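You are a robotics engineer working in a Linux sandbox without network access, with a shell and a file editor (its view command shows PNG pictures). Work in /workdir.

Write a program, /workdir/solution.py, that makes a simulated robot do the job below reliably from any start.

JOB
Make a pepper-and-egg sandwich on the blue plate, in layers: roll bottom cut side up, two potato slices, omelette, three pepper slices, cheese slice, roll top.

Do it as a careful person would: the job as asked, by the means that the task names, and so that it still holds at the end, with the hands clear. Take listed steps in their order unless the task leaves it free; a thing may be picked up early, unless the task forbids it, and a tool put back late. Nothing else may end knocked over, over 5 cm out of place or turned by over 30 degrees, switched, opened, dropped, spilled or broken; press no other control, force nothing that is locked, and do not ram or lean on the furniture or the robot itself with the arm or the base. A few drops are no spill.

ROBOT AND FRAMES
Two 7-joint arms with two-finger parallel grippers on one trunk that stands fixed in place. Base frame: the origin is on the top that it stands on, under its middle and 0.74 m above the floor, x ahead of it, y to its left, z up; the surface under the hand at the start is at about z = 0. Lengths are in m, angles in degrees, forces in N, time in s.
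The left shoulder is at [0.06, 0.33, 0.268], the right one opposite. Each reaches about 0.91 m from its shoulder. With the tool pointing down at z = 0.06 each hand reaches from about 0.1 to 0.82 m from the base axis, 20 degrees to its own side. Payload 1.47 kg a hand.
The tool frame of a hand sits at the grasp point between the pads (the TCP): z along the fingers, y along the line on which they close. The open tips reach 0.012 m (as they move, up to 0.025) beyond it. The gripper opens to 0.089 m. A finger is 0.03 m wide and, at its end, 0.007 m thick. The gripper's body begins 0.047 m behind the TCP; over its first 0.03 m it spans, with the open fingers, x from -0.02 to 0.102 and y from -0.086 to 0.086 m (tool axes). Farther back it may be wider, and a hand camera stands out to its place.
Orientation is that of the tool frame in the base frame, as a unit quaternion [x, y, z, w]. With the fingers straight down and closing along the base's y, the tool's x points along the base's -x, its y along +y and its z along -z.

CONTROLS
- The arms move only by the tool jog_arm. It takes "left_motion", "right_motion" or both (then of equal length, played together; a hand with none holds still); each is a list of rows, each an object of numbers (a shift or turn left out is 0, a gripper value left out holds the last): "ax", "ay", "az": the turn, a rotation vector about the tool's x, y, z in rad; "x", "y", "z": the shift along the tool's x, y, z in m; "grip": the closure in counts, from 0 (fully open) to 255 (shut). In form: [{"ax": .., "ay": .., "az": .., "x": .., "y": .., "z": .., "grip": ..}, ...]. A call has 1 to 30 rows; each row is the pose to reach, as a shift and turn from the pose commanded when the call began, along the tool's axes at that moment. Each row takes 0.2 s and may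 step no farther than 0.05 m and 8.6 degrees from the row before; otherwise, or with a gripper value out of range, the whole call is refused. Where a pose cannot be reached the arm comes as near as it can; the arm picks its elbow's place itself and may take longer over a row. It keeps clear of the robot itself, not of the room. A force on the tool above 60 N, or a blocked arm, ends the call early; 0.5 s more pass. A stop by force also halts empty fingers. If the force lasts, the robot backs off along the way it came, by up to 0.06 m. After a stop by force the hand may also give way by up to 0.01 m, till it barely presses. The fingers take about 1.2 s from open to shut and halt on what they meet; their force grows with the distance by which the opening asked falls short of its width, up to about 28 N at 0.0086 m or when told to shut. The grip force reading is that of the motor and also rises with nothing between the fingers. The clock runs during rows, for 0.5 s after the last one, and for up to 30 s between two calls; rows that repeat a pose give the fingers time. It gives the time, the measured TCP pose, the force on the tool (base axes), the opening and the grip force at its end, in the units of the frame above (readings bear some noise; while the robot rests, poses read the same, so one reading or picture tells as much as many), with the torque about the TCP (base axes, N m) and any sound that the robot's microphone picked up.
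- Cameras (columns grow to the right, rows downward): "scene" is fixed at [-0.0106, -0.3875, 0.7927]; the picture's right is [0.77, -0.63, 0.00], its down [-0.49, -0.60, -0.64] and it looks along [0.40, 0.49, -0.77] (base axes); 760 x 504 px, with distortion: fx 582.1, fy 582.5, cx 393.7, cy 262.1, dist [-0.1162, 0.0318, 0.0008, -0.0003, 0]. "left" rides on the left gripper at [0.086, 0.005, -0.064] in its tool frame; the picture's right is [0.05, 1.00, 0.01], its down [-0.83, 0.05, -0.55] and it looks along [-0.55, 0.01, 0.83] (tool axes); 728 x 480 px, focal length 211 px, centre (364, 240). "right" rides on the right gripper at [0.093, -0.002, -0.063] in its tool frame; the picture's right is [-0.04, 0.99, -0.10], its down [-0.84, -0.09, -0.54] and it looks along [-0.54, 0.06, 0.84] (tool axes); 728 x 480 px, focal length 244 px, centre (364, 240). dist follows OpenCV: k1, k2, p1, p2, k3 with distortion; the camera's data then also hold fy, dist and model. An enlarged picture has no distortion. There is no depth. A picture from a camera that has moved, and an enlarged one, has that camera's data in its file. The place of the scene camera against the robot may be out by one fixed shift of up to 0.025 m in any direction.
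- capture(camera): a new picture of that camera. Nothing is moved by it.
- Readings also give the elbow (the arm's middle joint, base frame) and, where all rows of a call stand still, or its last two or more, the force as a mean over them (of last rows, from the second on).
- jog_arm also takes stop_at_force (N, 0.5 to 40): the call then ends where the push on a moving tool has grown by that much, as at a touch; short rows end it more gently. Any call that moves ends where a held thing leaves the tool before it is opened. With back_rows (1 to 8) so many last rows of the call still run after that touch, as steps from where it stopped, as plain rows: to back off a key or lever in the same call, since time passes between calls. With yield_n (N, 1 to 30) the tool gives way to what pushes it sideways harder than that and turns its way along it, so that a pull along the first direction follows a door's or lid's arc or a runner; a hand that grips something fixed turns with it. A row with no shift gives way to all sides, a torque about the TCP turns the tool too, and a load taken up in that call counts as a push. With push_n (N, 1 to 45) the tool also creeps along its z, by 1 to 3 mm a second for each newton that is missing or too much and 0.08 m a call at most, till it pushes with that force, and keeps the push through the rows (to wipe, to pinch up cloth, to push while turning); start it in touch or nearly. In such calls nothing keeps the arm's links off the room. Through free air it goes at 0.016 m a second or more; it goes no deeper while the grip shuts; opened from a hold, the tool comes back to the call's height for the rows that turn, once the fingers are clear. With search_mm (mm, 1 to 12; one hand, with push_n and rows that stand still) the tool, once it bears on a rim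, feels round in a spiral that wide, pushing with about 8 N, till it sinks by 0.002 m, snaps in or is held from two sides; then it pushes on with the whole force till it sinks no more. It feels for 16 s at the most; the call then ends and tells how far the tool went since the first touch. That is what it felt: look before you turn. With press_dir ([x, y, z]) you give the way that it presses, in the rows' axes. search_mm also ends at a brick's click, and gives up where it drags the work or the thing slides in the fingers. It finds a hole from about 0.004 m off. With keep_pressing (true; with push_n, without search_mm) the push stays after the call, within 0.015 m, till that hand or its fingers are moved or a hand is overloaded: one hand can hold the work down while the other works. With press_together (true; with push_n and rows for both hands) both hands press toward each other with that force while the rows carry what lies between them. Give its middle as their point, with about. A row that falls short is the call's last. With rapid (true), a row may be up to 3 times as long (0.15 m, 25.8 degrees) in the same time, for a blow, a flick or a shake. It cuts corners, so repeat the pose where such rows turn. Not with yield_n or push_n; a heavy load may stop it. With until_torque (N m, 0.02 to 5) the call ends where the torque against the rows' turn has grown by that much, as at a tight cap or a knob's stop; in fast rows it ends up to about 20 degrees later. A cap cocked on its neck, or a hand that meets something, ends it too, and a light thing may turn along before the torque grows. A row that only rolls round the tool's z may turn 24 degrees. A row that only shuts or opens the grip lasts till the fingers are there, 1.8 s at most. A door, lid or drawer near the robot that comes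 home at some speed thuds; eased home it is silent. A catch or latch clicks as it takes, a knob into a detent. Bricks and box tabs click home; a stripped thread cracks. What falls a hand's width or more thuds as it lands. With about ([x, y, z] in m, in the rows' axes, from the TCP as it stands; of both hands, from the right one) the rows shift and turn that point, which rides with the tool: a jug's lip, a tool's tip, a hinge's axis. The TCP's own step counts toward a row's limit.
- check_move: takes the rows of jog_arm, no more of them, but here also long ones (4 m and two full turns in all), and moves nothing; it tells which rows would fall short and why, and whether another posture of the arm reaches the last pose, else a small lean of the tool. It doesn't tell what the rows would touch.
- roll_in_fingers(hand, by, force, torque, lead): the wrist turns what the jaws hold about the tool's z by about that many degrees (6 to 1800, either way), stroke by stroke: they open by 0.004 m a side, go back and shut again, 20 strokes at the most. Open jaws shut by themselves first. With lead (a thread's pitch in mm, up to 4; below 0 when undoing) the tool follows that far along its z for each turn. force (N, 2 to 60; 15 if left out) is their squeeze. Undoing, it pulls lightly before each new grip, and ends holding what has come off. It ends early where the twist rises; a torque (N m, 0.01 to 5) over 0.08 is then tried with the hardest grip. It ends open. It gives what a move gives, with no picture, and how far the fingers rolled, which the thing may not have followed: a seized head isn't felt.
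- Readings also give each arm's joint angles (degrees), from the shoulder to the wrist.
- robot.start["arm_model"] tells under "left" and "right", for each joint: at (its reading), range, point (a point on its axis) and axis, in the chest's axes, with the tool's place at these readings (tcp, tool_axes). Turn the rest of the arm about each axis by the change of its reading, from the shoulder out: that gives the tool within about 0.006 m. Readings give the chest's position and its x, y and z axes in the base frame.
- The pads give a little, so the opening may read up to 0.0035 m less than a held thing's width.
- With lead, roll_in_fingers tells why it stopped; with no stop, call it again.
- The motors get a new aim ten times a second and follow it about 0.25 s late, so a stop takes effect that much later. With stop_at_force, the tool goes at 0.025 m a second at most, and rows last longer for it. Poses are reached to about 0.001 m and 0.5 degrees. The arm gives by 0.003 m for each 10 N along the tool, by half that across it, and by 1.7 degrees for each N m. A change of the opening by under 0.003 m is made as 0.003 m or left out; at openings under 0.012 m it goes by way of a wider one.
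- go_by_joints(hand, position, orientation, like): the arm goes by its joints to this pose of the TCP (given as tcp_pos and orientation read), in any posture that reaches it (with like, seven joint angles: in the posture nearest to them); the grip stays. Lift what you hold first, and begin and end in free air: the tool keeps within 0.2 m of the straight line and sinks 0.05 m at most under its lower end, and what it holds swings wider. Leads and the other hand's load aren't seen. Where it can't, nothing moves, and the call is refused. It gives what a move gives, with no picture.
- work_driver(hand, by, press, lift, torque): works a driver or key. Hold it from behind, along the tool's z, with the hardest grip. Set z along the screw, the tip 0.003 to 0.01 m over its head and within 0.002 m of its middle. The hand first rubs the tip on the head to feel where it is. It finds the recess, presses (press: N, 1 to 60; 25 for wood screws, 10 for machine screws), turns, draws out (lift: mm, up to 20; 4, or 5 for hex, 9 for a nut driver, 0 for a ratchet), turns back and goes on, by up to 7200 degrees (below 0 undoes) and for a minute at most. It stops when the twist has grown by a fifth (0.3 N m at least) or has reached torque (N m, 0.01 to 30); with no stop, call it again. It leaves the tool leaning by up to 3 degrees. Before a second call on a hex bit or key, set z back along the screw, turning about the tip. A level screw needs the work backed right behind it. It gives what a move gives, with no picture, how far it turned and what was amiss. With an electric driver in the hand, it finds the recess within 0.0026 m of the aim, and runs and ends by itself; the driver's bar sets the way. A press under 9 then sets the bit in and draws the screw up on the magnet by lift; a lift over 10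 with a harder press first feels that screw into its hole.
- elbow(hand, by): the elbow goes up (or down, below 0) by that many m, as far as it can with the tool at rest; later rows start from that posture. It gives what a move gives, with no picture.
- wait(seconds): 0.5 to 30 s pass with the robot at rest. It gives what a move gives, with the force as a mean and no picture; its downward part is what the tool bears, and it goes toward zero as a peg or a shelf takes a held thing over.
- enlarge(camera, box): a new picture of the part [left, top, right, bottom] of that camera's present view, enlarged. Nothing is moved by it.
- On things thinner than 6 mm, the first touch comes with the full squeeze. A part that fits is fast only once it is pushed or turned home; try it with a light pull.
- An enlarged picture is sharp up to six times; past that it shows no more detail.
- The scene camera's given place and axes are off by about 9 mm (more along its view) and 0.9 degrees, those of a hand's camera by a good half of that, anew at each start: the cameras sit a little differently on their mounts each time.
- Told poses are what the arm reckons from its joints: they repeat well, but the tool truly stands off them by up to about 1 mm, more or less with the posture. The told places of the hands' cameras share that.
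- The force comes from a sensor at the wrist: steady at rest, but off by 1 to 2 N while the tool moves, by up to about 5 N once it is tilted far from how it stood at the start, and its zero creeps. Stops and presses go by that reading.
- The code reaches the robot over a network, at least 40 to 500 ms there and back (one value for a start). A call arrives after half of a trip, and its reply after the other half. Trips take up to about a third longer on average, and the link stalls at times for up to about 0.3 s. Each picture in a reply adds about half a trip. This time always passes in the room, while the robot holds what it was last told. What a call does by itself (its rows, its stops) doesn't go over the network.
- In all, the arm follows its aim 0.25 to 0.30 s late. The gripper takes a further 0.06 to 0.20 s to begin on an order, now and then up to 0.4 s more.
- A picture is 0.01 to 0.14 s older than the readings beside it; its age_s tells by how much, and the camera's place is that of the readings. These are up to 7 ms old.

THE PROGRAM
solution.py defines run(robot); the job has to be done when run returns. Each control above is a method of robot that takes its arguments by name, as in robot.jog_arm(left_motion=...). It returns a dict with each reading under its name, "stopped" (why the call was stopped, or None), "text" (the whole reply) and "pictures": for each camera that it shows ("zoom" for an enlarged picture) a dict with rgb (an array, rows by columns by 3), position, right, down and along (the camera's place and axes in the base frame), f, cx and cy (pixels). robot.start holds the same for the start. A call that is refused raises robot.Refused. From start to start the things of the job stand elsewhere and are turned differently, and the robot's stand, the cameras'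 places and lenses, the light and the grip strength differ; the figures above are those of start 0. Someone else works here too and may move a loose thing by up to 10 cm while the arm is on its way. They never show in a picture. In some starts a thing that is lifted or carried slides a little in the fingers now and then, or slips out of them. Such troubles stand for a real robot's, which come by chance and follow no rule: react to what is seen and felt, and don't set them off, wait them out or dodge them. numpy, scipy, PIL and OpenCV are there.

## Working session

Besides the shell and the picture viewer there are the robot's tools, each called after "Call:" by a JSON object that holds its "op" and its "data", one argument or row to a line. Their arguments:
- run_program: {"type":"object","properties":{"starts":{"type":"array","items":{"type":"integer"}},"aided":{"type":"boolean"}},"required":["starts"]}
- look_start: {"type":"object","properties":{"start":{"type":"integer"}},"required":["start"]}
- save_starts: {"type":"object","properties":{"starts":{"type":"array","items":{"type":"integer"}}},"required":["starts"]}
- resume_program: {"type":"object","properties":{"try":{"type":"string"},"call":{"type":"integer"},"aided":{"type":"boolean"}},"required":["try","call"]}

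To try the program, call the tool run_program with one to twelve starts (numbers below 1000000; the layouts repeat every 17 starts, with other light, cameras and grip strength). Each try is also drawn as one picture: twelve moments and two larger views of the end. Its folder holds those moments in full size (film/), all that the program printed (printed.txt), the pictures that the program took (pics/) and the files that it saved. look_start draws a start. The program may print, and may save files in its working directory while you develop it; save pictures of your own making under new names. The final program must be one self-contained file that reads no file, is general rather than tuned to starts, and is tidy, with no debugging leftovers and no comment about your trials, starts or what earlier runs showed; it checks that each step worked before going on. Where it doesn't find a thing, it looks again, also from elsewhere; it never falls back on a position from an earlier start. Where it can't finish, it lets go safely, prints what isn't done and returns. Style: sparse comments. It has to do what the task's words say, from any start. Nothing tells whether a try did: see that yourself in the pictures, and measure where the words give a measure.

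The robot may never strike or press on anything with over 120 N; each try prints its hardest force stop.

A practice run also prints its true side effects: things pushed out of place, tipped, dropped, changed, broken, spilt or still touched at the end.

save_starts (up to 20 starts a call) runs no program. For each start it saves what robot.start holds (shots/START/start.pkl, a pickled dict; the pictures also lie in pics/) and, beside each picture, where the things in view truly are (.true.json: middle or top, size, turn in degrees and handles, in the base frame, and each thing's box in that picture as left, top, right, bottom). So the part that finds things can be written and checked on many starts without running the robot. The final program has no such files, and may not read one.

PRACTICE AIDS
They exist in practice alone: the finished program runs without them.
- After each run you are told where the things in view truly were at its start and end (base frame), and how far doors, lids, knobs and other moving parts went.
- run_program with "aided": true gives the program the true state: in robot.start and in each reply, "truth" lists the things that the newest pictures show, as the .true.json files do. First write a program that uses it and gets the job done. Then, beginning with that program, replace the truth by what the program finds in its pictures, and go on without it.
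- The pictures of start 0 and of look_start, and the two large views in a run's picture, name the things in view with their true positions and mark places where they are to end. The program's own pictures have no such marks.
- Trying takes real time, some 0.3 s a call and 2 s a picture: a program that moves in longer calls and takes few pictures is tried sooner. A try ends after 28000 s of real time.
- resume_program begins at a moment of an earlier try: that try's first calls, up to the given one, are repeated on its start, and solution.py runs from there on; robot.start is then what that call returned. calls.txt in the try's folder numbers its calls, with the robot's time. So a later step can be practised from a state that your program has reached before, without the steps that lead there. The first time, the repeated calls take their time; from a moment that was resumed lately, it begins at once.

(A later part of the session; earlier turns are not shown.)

View /workdir/dev/o.png

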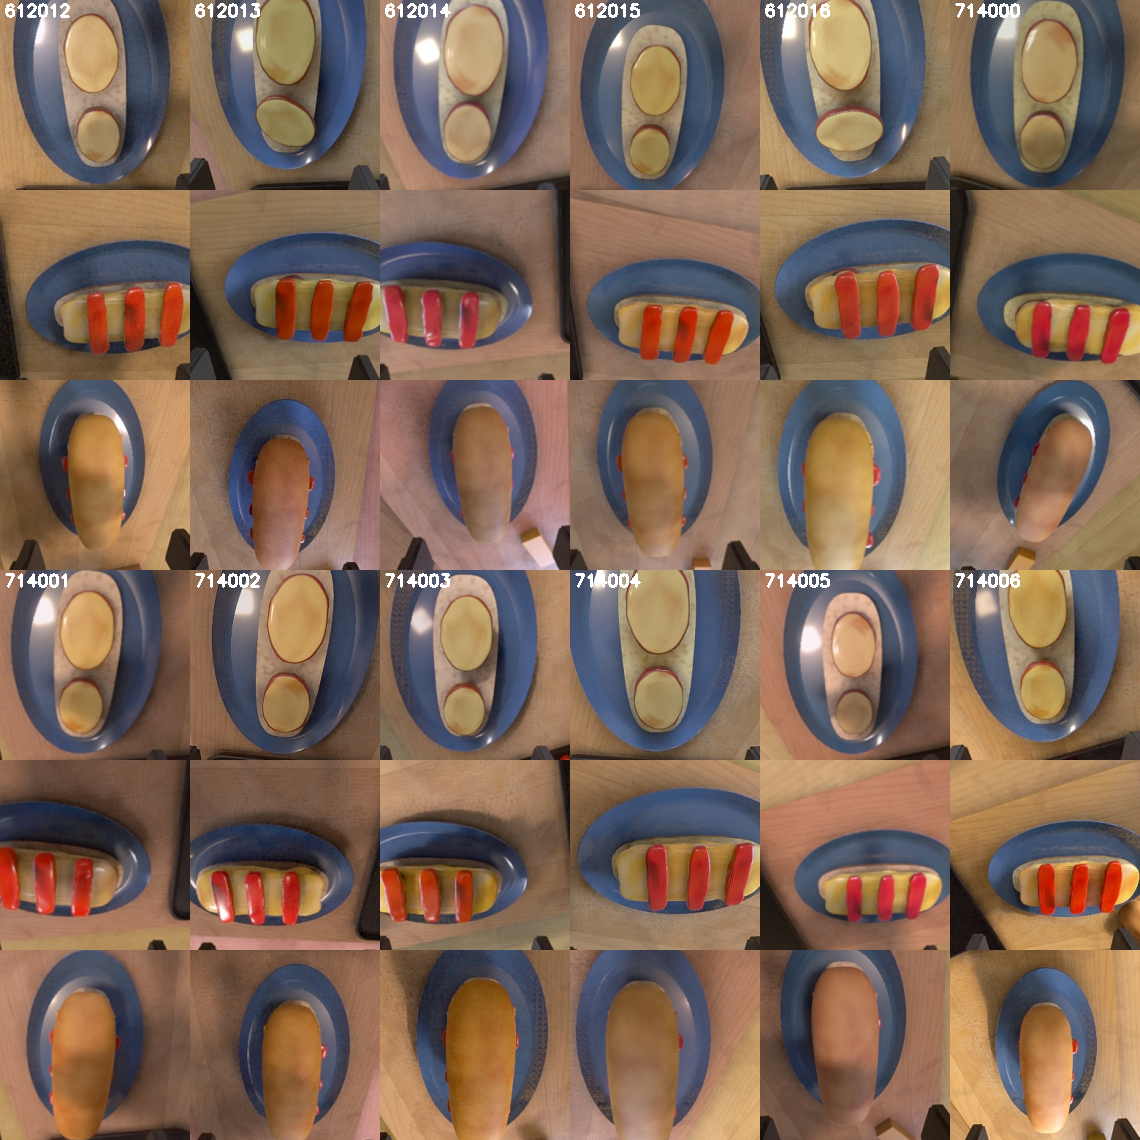

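Call:
{"op": "run_program", "data": {
  "starts": [714007,714008,714009,714010,714011,714012,714013,714014,714015,714016,714017,836254]
}}

```text
start 714007: the program ran to its end; ended at 694 s after 367 calls; force stops 0; side effects: none; picture: runs/090_start714007/film.png
truly, at the start (base frame, m): roll bottom middle [0.554, 0.22, 0.008], turned -176.0 degrees; potato slice middle [0.357, -0.324, 0.014], turned 73.0 degrees; potato slice middle [0.434, -0.3, 0.014], turned 60.0 degrees; omelette middle [0.288, -0.255, 0.016], turned -92.0 degrees; roasted pepper slice middle [0.351, -0.206, 0.013], turned 64.0 degrees; roasted pepper slice middle [0.395, -0.206, 0.013], turned -102.0 degrees; roasted pepper slice middle [0.451, -0.208, 0.013], turned 99.0 degrees; cheese slice middle [0.275, 0.248, 0.031], turned 82.0 degrees; roll top middle [0.522, 0.026, 0.015], turned 135.0 degrees; blue oval plate middle [0.339, -0.008, 0.013], turned -89.0 degrees; black griddle middle [0.35, -0.255, 0.011], turned 90.0 degrees; cheddar block middle [0.276, 0.246, 0.016], turned 73.0 degrees; beech cutting board middle [0.355, -0.023, -0.002], turned -92.0 degrees
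truly, at the end (base frame, m): roll bottom middle [0.338, -0.009, 0.018], turned 92.0 degrees; potato slice middle [0.341, -0.047, 0.032], turned 93.0 degrees; omelette middle [0.339, -0.01, 0.045], turned -88.0 degrees; roasted pepper slice middle [0.337, 0.027, 0.057], turned -178.0 degrees; roasted pepper slice middle [0.34, -0.009, 0.057], turned 2.0 degrees; roasted pepper slice middle [0.342, -0.044, 0.057], turned -178.0 degrees; cheese slice middle [0.34, -0.008, 0.063], turned 91.0 degrees; roll top middle [0.34, -0.009, 0.079], turned 91.0 degrees; blue oval plate middle [0.339, -0.008, 0.013], turned -89.0 degrees; black griddle middle [0.351, -0.255, 0.011], turned 90.0 degrees; cheddar block middle [0.276, 0.246, 0.016], turned 73.0 degrees; beech cutting board middle [0.355, -0.023, -0.002], turned -92.0 degrees
Trying again: the potato slice has something in the fingers' way.
Trying again: the pepper slice has something in the fingers' way.
Trying again: the pepper slice has something in the fingers' way.

start 714008: the program ran to its end; ended at 515 s after 275 calls; force stops 0; side effects: none; picture: runs/090_start714008/film.png
truly, at the start (base frame, m): roll bottom middle [0.3, -0.315, 0.018], turned 101.0 degrees; potato slice middle [0.373, -0.325, 0.015], turned 73.0 degrees; potato slice middle [0.454, -0.351, 0.015], turned -55.0 degrees; omelette middle [0.415, 0.083, 0.013], turned 96.0 degrees; roasted pepper slice middle [0.345, -0.257, 0.014], turned -76.0 degrees; roasted pepper slice middle [0.405, -0.223, 0.014], turned -90.0 degrees; roasted pepper slice middle [0.439, -0.242, 0.014], turned -84.0 degrees; cheese slice middle [0.198, 0.132, 0.033], turned 88.0 degrees; roll top middle [0.385, 0.281, 0.019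], turned 87.0 degrees; blue oval plate middle [0.296, -0.049, 0.014], turned -85.0 degrees; beech cutting board middle [0.326, -0.075, 0.0], turned -83.0 degrees; black griddle middle [0.36, -0.295, 0.012], turned 97.0 degrees; napkin middle [0.122, -0.604, 0.011], its own corners [[0.169, -0.573, -0.005], [0.221, -0.646, -0.005], [0.123, -0.673, -0.005], [0.035, -0.484, -0.005]], 33% lying open
truly, at the end (base frame, m): roll bottom middle [0.296, -0.048, 0.019], turned 95.0 degrees; potato slice middle [0.299, -0.085, 0.033], turned -83.0 degrees; omelette middle [0.296, -0.047, 0.046], turned 95.0 degrees; roasted pepper slice middle [0.289, -0.013, 0.058], turned -175.0 degrees; roasted pepper slice middle [0.299, -0.084, 0.058], turned 5.0 degrees; roasted pepper slice middle [0.297, -0.048, 0.058], turned 4.0 degrees; cheese slice middle [0.295, -0.049, 0.065], turned 94.0 degrees; roll top middle [0.296, -0.048, 0.081], turned 95.0 degrees; blue oval plate middle [0.296, -0.049, 0.014], turned -85.0 degrees; beech cutting board middle [0.326, -0.075, 0.0], turned -83.0 degrees; black griddle middle [0.36, -0.295, 0.012], turned 97.0 degrees; napkin middle [0.122, -0.604, 0.011], its own corners [[0.169, -0.573, -0.005], [0.221, -0.646, -0.005], [0.123, -0.673, -0.005], [0.035, -0.484, -0.005]], 33% lying open; cheddar block middle [0.201, 0.132, 0.018], turned -94.0 degrees

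start 714009: the program ran to its end; ended at 680 s after 402 calls; force stops 0; side effects: none; picture: runs/090_start714009/film.png
truly, at the start (base frame, m): roll bottom middle [0.574, 0.147, 0.013], turned -176.0 degrees; potato slice middle [0.363, -0.298, 0.019], turned -179.0 degrees; potato slice middle [0.44, -0.31, 0.019], turned -26.0 degrees; omelette middle [0.298, -0.248, 0.021], turned -98.0 degrees; roasted pepper slice middle [0.367, -0.201, 0.018], turned -54.0 degrees; roasted pepper slice middle [0.414, -0.192, 0.018], turned -79.0 degrees; roasted pepper slice middle [0.46, -0.199, 0.018], turned 125.0 degrees; cheese slice middle [0.3, 0.225, 0.038], turned -174.0 degrees; roll top middle [0.55, 0.281, 0.022], turned -11.0 degrees; blue oval plate middle [0.357, -0.006, 0.018], turned -105.0 degrees; black griddle middle [0.364, -0.255, 0.016], turned 84.0 degrees; cheddar block middle [0.3, 0.231, 0.022], turned -173.0 degrees; beech cutting board middle [0.376, -0.019, 0.004], turned -94.0 degrees
truly, at the end (base frame, m): roll bottom middle [0.358, -0.008, 0.023], turned -104.0 degrees; potato slice middle [0.349, -0.041, 0.037], turned -103.0 degrees; potato slice middle [0.366, 0.03, 0.037], turned -103.0 degrees; omelette middle [0.358, -0.007, 0.05], turned -104.0 degrees; roasted pepper slice middle [0.369, 0.025, 0.062], turned -7.0 degrees; roasted pepper slice middle [0.35, -0.042, 0.062], turned -13.0 degrees; roasted pepper slice middle [0.358, -0.007, 0.062], turned 166.0 degrees; roll top middle [0.358, -0.006, 0.085], turned 76.0 degrees; blue oval plate middle [0.357, -0.006, 0.018], turned -105.0 degrees; black griddle middle [0.364, -0.255, 0.016], turned 84.0 degrees; cheddar block middle [0.3, 0.231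, 0.022], turned -173.0 degrees; beech cutting board middle [0.376, -0.019, 0.004], turned -94.0 degrees
Trying again: the roll bottom is no longer where it was seen.
Trying again: the cheese slice slipped out of the fingers.
Trying again: the cheese slice slipped out of the fingers.
Trying again: the roll top slipped out of the fingers.

start 714010: the program ran to its end; ended at 466 s after 264 calls; force stops 0; side effects: none; picture: runs/090_start714010/film.png
truly, at the start (base frame, m): roll bottom middle [0.49, 0.315, 0.011], turned 37.0 degrees; potato slice middle [0.441, -0.333, 0.013], turned -48.0 degrees; potato slice middle [0.51, -0.335, 0.013], turned -142.0 degrees; omelette middle [0.352, -0.291, 0.015], turned 119.0 degrees; roasted pepper slice middle [0.39, -0.217, 0.011], turned -117.0 degrees; roasted pepper slice middle [0.451, -0.228, 0.011], turned -94.0 degrees; roasted pepper slice middle [0.51, -0.233, 0.011], turned -50.0 degrees; cheese slice middle [0.29, 0.18, 0.029], turned 0.0 degrees; roll top middle [0.227, -0.001, 0.013], turned 102.0 degrees; blue oval plate middle [0.374, -0.043, 0.011], turned -71.0 degrees; black griddle middle [0.421, -0.277, 0.01], turned 101.0 degrees; beech cutting board middle [0.394, -0.045, -0.003], turned -85.0 degrees; cheddar block middle [0.29, 0.183, 0.015], turned 160.0 degrees
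truly, at the end (base frame, m): roll bottom middle [0.374, -0.043, 0.016], turned 109.0 degrees; potato slice middle [0.386, -0.076, 0.031], turned -159.0 degrees; omelette middle [0.374, -0.042, 0.044], turned 109.0 degrees; roasted pepper slice middle [0.385, -0.077, 0.055], turned -161.0 degrees; cheese slice middle [0.373, -0.044, 0.062], turned 109.0 degrees; roll top middle [0.373, -0.044, 0.078], turned 109.0 degrees; blue oval plate middle [0.374, -0.043, 0.011], turned -71.0 degrees; black griddle middle [0.421, -0.277, 0.01], turned 101.0 degrees; beech cutting board middle [0.394, -0.045, -0.003], turned -85.0 degrees; cheddar block middle [0.29, 0.182, 0.015], turned 160.0 degrees

start 714011: the program ran to its end; ended at 530 s after 293 calls; force stops 0; side effects: none; picture: runs/090_start714011/film.png
truly, at the start (base frame, m): roll bottom middle [0.514, 0.186, 0.008], turned -19.0 degrees; potato slice middle [0.312, -0.172, 0.013], turned 41.0 degrees; potato slice middle [0.231, -0.199, 0.013], turned -121.0 degrees; omelette middle [0.393, -0.241, 0.015], turned 96.0 degrees; roasted pepper slice middle [0.309, -0.312, 0.012], turned 49.0 degrees; roasted pepper slice middle [0.276, -0.278, 0.012], turned 83.0 degrees; roasted pepper slice middle [0.227, -0.278, 0.012], turned -55.0 degrees; cheese slice middle [0.254, 0.257, 0.032], turned 86.0 degrees; roll top middle [0.343, 0.247, 0.017], turned 90.0 degrees; blue oval plate middle [0.315, 0.039, 0.012], turned -79.0 degrees; beech cutting board middle [0.33, -0.004, -0.002], turned -92.0 degrees; black griddle middle [0.322, -0.245, 0.01], turned -93.0 degrees; cheddar block middle [0.253, 0.259, 0.017], turned 93.0 degrees
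truly, at the end (base frame, m): roll bottom middle [0.315, 0.039, 0.017], turned -79.0 degrees; potato slice middle [0.322, 0.002, 0.031], turned 103.0 degrees; omelette middle [0.315, 0.039, 0.044], turned 101.0 degrees; roasted pepper slice middle [0.321, 0.004, 0.056], turned -169.0 degrees; roasted pepper slice middle [0.314, 0.04, 0.056], turned 12.0 degrees; roasted pepper slice middle [0.308, 0.075, 0.056], turned 11.0 degrees; cheese slice middle [0.315, 0.038, 0.063], turned 102.0 degrees; roll top middle [0.315, 0.039, 0.079], turned 101.0 degrees; blue oval plate middle [0.315, 0.039, 0.012], turned -79.0 degrees; beech cutting board middle [0.33, -0.004, -0.002], turned -92.0 degrees; black griddle middle [0.322, -0.245, 0.01], turned -93.0 degrees; cheddar block middle [0.253, 0.259, 0.017], turned 93.0 degrees

start 714012: the program ran to its end; ended at 492 s after 275 calls; force stops 0; side effects: none; picture: runs/090_start714012/film.png
truly, at the start (base frame, m): roll bottom middle [0.489, 0.071, 0.008], turned 96.0 degrees; potato slice middle [0.295, -0.342, 0.015], turned -78.0 degrees; potato slice middle [0.37, -0.341, 0.015], turned -88.0 degrees; omelette middle [0.225, -0.268, 0.017], turned -88.0 degrees; roasted pepper slice middle [0.295, -0.217, 0.014], turned -78.0 degrees; roasted pepper slice middle [0.349, -0.186, 0.014], turned -110.0 degrees; roasted pepper slice middle [0.38, -0.235, 0.014], turned -92.0 degrees; cheese slice middle [0.224, 0.213, 0.033], turned 12.0 degrees; roll top middle [0.402, 0.28, 0.019], turned -64.0 degrees; blue oval plate middle [0.297, -0.009, 0.014], turned -85.0 degrees; black griddle middle [0.291, -0.26, 0.012], turned 87.0 degrees; beech cutting board middle [0.314, -0.03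, -0.001], turned -91.0 degrees; cheddar block middle [0.226, 0.216, 0.018], turned 18.0 degrees
truly, at the end (base frame, m): roll bottom middle [0.301, -0.009, 0.018], turned 96.0 degrees; potato slice middle [0.296, 0.028, 0.033], turned -83.0 degrees; omelette middle [0.301, -0.009, 0.046], turned -84.0 degrees; roasted pepper slice middle [0.294, 0.027, 0.058], turned -174.0 degrees; roasted pepper slice middle [0.3, -0.046, 0.058], turned 6.0 degrees; roasted pepper slice middle [0.3, -0.007, 0.058], turned -174.0 degrees; roll top middle [0.299, -0.011, 0.081], turned -85.0 degrees; blue oval plate middle [0.297, -0.009, 0.014], turned -85.0 degrees; black griddle middle [0.291, -0.26, 0.012], turned 87.0 degrees; beech cutting board middle [0.314, -0.03, -0.001], turned -91.0 degrees; cheddar block middle [0.226, 0.216, 0.018], turned 18.0 degrees

start 714013: the program ran to its end; ended at 576 s after 301 calls; force stops 0; side effects: none; picture: runs/090_start714013/film.png
truly, at the start (base frame, m): roll bottom middle [0.517, 0.212, 0.008], turned -73.0 degrees; potato slice middle [0.359, -0.336, 0.021], turned 146.0 degrees; potato slice middle [0.454, -0.311, 0.021], turned -156.0 degrees; omelette middle [0.292, -0.249, 0.023], turned -102.0 degrees; roasted pepper slice middle [0.357, -0.211, 0.02], turned -93.0 degrees; roasted pepper slice middle [0.406, -0.198, 0.02], turned -73.0 degrees; roasted pepper slice middle [0.456, -0.202, 0.02], turned 102.0 degrees; cheese slice middle [0.254, 0.196, 0.037], turned 2.0 degrees; roll top middle [0.382, 0.247, 0.025], turned 123.0 degrees; blue oval plate middle [0.315, -0.001, 0.02], turned -97.0 degrees; black griddle middle [0.356, -0.261, 0.019], turned 91.0 degrees; beech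 cutting board middle [0.346, -0.041, 0.006], turned -87.0 degrees; cheddar block middle [0.25, 0.197, 0.023], turned -152.0 degrees
truly, at the end (base frame, m): roll bottom middle [0.316, 0.0, 0.025], turned -97.0 degrees; potato slice middle [0.312, -0.034, 0.039], turned 137.0 degrees; omelette middle [0.315, 0.0, 0.052], turned -97.0 degrees; roasted pepper slice middle [0.314, -0.035, 0.063], turned -6.0 degrees; roasted pepper slice middle [0.321, 0.037, 0.063], turned -7.0 degrees; roasted pepper slice middle [0.317, 0.001, 0.063], turned 173.0 degrees; cheese slice middle [0.316, 0.0, 0.07], turned -97.0 degrees; roll top middle [0.316, 0.001, 0.086], turned 83.0 degrees; blue oval plate middle [0.315, -0.001, 0.02], turned -97.0 degrees; black griddle middle [0.356, -0.261, 0.019], turned 91.0 degrees; beech cutting board middle [0.346, -0.041, 0.006], turned -87.0 degrees; cheddar block middle [0.25, 0.197, 0.023], turned -152.0 degrees
Trying again: the roll bottom has something in the fingers' way.

start 714014: the program ran to its end; ended at 483 s after 276 calls; force stops 0; side effects: none; picture: runs/090_start714014/film.png
truly, at the start (base frame, m): roll bottom middle [0.436, 0.239, 0.012], turned -35.0 degrees; potato slice middle [0.343, -0.29, 0.013], turned -120.0 degrees; potato slice middle [0.41, -0.312, 0.013], turned -22.0 degrees; omelette middle [0.253, -0.256, 0.015], turned 89.0 degrees; roasted pepper slice middle [0.319, -0.198, 0.012], turned -82.0 degrees; roasted pepper slice middle [0.367, -0.191, 0.012], turned 112.0 degrees; roasted pepper slice middle [0.418, -0.155, 0.012], turned 105.0 degrees; cheese slice middle [0.229, 0.207, 0.03], turned 113.0 degrees; roll top middle [0.317, 0.23, 0.017], turned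 98.0 degrees; blue oval plate middle [0.283, 0.022, 0.012], turned -102.0 degrees; black griddle middle [0.322, -0.243, 0.01], turned 97.0 degrees; cheddar block middle [0.224, 0.208, 0.015], turned 107.0 degrees; beech cutting board middle [0.312, -0.016, -0.002], turned -88.0 degrees
truly, at the end (base frame, m): roll bottom middle [0.283, 0.02, 0.017], turned -102.0 degrees; potato slice middle [0.275, -0.019, 0.031], turned -101.0 degrees; omelette middle [0.283, 0.023, 0.045], turned 78.0 degrees; roasted pepper slice middle [0.281, 0.02, 0.057], turned 168.0 degrees; roasted pepper slice middle [0.29, 0.055, 0.057], turned 169.0 degrees; roasted pepper slice middle [0.276, -0.016, 0.057], turned -12.0 degrees; cheese slice middle [0.283, 0.021, 0.064], turned -102.0 degrees; roll top middle [0.283, 0.021, 0.08], turned 78.0 degrees; blue oval plate middle [0.283, 0.022, 0.012], turned -102.0 degrees; black griddle middle [0.322, -0.243, 0.01], turned 97.0 degrees; cheddar block middle [0.224, 0.208, 0.015], turned 107.0 degrees; beech cutting board middle [0.312, -0.016, -0.002], turned -88.0 degrees

start 714015: the program ran to its end; ended at 482 s after 274 calls; force stops 0; side effects: none; picture: runs/090_start714015/film.png
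truly, at the start (base frame, m): roll bottom middle [0.471, 0.027, 0.011], turned -93.0 degrees; potato slice middle [0.421, -0.306, 0.012], turned 12.0 degrees; potato slice middle [0.504, -0.287, 0.012], turned -14.0 degrees; omelette middle [0.327, -0.256, 0.014], turned -88.0 degrees; roasted pepper slice middle [0.369, -0.179, 0.011], turned -43.0 degrees; roasted pepper slice middle [0.432, -0.179, 0.011], turned -68.0 degrees; roasted pepper slice middle [0.475, -0.165, 0.011], turned 138.0 degrees; cheese slice middle [0.232, 0.188, 0.027], turned 111.0 degrees; roll top middle [0.316, 0.263, 0.016], turned -35.0 degrees; blue oval plate middle [0.34, -0.004, 0.011], turned -79.0 degrees; black griddle middle [0.397, -0.254, 0.009], turned 101.0 degrees; beech cutting board middle [0.38, -0.036, -0.003], turned -82.0 degrees; cheddar block middle [0.228, 0.187, 0.013], turned -84.0 degrees
truly, at the end (base frame, m): roll bottom middle [0.341, -0.003, 0.016], turned -79.0 degrees; potato slice middle [0.349, -0.041, 0.029], turned -77.0 degrees; omelette middle [0.341, -0.003, 0.042], turned -79.0 degrees; roasted pepper slice middle [0.336, 0.032, 0.054], turned 12.0 degrees; roasted pepper slice middle [0.349, -0.039, 0.054], turned 11.0 degrees; roasted pepper slice middle [0.341, -0.002, 0.054], turned -169.0 degrees; roll top middle [0.341, -0.004, 0.077], turned -79.0 degrees; blue oval plate middle [0.34, -0.004, 0.011], turned -79.0 degrees; black griddle middle [0.397, -0.254, 0.009], turned 101.0 degrees; beech cutting board middle [0.38, -0.036, -0.003], turned -82.0 degrees; cheddar block middle [0.229, 0.187, 0.013], turned -84.0 degrees

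start 714016: the program ran to its end; ended at 794 s after 459 calls; force stops 0; side effects: none; picture: runs/090_start714016/film.png
truly, at the start (base frame, m): roll bottom middle [0.55, 0.145, 0.01], turned 51.0 degrees; potato slice middle [0.336, -0.313, 0.015], turned 149.0 degrees; potato slice middle [0.411, -0.296, 0.015], turned -28.0 degrees; omelette middle [0.264, -0.225, 0.016], turned -98.0 degrees; roasted pepper slice middle [0.349, -0.164, 0.013], turned 68.0 degrees; roasted pepper slice middle [0.382, -0.189, 0.013], turned 47.0 degrees; roasted pepper slice middle [0.438, -0.199, 0.013], turned -150.0 degrees; cheese slice middle [0.3, 0.245, 0.033], turned -104.0 degrees; roll top middle [0.4, 0.252, 0.019], turned -84.0 degrees; blue oval plate middle [0.341, 0.025, 0.014], turned -92.0 degrees; cheddar block middle [0.296, 0.247, 0.018], turned 84.0 degrees; beech cutting board middle [0.362, -0.008, 0.0], turned -96.0 degrees; black griddle middle [0.334, -0.233, 0.011], turned 84.0 degrees
truly, at the end (base frame, m): roll bottom middle [0.342, 0.027, 0.018], turned -92.0 degrees; potato slice middle [0.341, -0.008, 0.033], turned 88.0 degrees; omelette middle [0.343, 0.026, 0.046], turned -92.0 degrees; roasted pepper slice middle [0.345, 0.065, 0.058], turned 178.0 degrees; roasted pepper slice middle [0.337, -0.011, 0.058], turned 178.0 degrees; roasted pepper slice middle [0.343, 0.026, 0.058], turned -1.0 degrees; roll top middle [0.342, 0.026, 0.081], turned -92.0 degrees; blue oval plate middle [0.341, 0.025, 0.014], turned -92.0 degrees; cheddar block middle [0.246, 0.244, 0.018], turned 72.0 degrees; beech cutting board middle [0.362, -0.008, 0.0], turned -96.0 degrees; black griddle middle [0.334, -0.233, 0.011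], turned 84.0 degrees
Trying again: the pepper slice slipped out of the fingers.
Trying again: the pepper slice is not seen where it was laid.
Trying again: the cheese slice slipped out of the fingers.
Trying again: the cheese slice has something in the fingers' way.
Trying again: the cheese slice has something in the fingers' way.

start 714017: the program ran to its end; ended at 554 s after 305 calls; force stops 0; side effects: none; picture: runs/090_start714017/film.png
truly, at the start (base frame, m): roll bottom middle [0.545, 0.188, 0.009], turned 91.0 degrees; potato slice middle [0.345, -0.279, 0.021], turned -19.0 degrees; potato slice middle [0.44, -0.273, 0.021], turned -7.0 degrees; omelette middle [0.261, -0.18, 0.023], turned 91.0 degrees; roasted pepper slice middle [0.33, -0.156, 0.02], turned -48.0 degrees; roasted pepper slice middle [0.376, -0.144, 0.02], turned 125.0 degrees; roasted pepper slice middle [0.446, -0.178, 0.02], turned -83.0 degrees; cheese slice middle [0.245, 0.243, 0.038], turned 107.0 degrees; roll top middle [0.168, 0.214, 0.019], turned 90.0 degrees; blue oval plate middle [0.312, 0.048, 0.02], turned -74.0 degrees; black griddle middle [0.339, -0.207, 0.018], turned 87.0 degrees; beech cutting board middle [0.34, 0.001, 0.006], turned -89.0 degrees; cheddar block middle [0.242, 0.247, 0.024], turned 97.0 degrees
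truly, at the end (base frame, m): roll bottom middle [0.312, 0.048, 0.025], turned 106.0 degrees; potato slice middle [0.323, 0.012, 0.039], turned -74.0 degrees; potato slice middle [0.303, 0.083, 0.039], turned 106.0 degrees; omelette middle [0.312, 0.05, 0.052], turned 106.0 degrees; roasted pepper slice middle [0.314, 0.049, 0.064], turned 16.0 degrees; roasted pepper slice middle [0.305, 0.087, 0.064], turned -164.0 degrees; roasted pepper slice middle [0.322, 0.013, 0.064], turned 16.0 degrees; cheese slice middle [0.311, 0.049, 0.071], turned 105.0 degrees; roll top middle [0.313, 0.049, 0.087], turned 106.0 degrees; blue oval plate middle [0.312, 0.048, 0.02], turned -74.0 degrees; black griddle middle [0.339, -0.208, 0.018], turned 87.0 degrees; beech cutting board middle [0.34, 0.001, 0.006], turned -89.0 degrees; cheddar block middle [0.242, 0.247, 0.024], turned 97.0 degrees
Trying again: the pepper slice is no longer where it was seen.

start 836254: the program ran to its end; ended at 670 s after 363 calls; force stops 0; side effects: none; picture: runs/090_start836254/film.png
truly, at the start (base frame, m): roll bottom middle [0.554, 0.22, 0.008], turned -176.0 degrees; potato slice middle [0.357, -0.324, 0.014], turned 73.0 degrees; potato slice middle [0.434, -0.3, 0.014], turned 60.0 degrees; omelette middle [0.288, -0.255, 0.016], turned -92.0 degrees; roasted pepper slice middle [0.351, -0.206, 0.013], turned 64.0 degrees; roasted pepper slice middle [0.395, -0.206, 0.013], turned -102.0 degrees; roasted pepper slice middle [0.451, -0.208, 0.013], turned 99.0 degrees; cheese slice middle [0.275, 0.248, 0.031], turned 82.0 degrees; roll top middle [0.522, 0.026, 0.015], turned 135.0 degrees; blue oval plate middle [0.339, -0.008, 0.013], turned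 -89.0 degrees; black griddle middle [0.35, -0.255, 0.011], turned 90.0 degrees; beech cutting board middle [0.355, -0.023, -0.002], turned -92.0 degrees; cheddar block middle [0.276, 0.246, 0.016], turned 73.0 degrees
truly, at the end (base frame, m): roll bottom middle [0.339, -0.009, 0.018], turned 91.0 degrees; potato slice middle [0.337, 0.026, 0.032], turned 92.0 degrees; potato slice middle [0.34, -0.046, 0.032], turned 93.0 degrees; omelette middle [0.34, -0.009, 0.045], turned -88.0 degrees; roasted pepper slice middle [0.336, 0.027, 0.057], turned -178.0 degrees; roasted pepper slice middle [0.341, -0.008, 0.057], turned 2.0 degrees; roasted pepper slice middle [0.339, -0.044, 0.057], turned -179.0 degrees; cheese slice middle [0.339, -0.008, 0.063], turned 91.0 degrees; roll top middle [0.339, -0.009, 0.079], turned 91.0 degrees; blue oval plate middle [0.339, -0.008, 0.013], turned -89.0 degrees; black griddle middle [0.351, -0.255, 0.011], turned 90.0 degrees; beech cutting board middle [0.355, -0.023, -0.002], turned -92.0 degrees; cheddar block middle [0.276, 0.246, 0.016], turned 73.0 degrees
Trying again: the potato slice has something in the fingers' way.
Trying again: the pepper slice is no longer where it was seen.
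Trying again: the pepper slice has something in the fingers' way.
Trying again: the roll top did not touch down at the height expected.
```

```bash
cd /workdir; ls runs | tail -15; ls runs/090_start714016; cat runs/090_start714016/printed.txt; wc -l runs/090_start714016/calls.txt; ls runs/090_start714016/pics | wc -l
```

```text
089_start714004
089_start714005
089_start714006
090_start714007
090_start714008
090_start714009
090_start714010
090_start714011
090_start714012
090_start714013
090_start714014
090_start714015
090_start714016
090_start714017
090_start836254
calls.txt
film
film.png
pics
printed.txt
solution.py
Trying again: the pepper slice slipped out of the fingers.
Trying again: the pepper slice is not seen where it was laid.
Trying again: the cheese slice slipped out of the fingers.
Trying again: the cheese slice has something in the fingers' way.
Trying again: the cheese slice has something in the fingers' way.
459 runs/090_start714016/calls.txt
148
```

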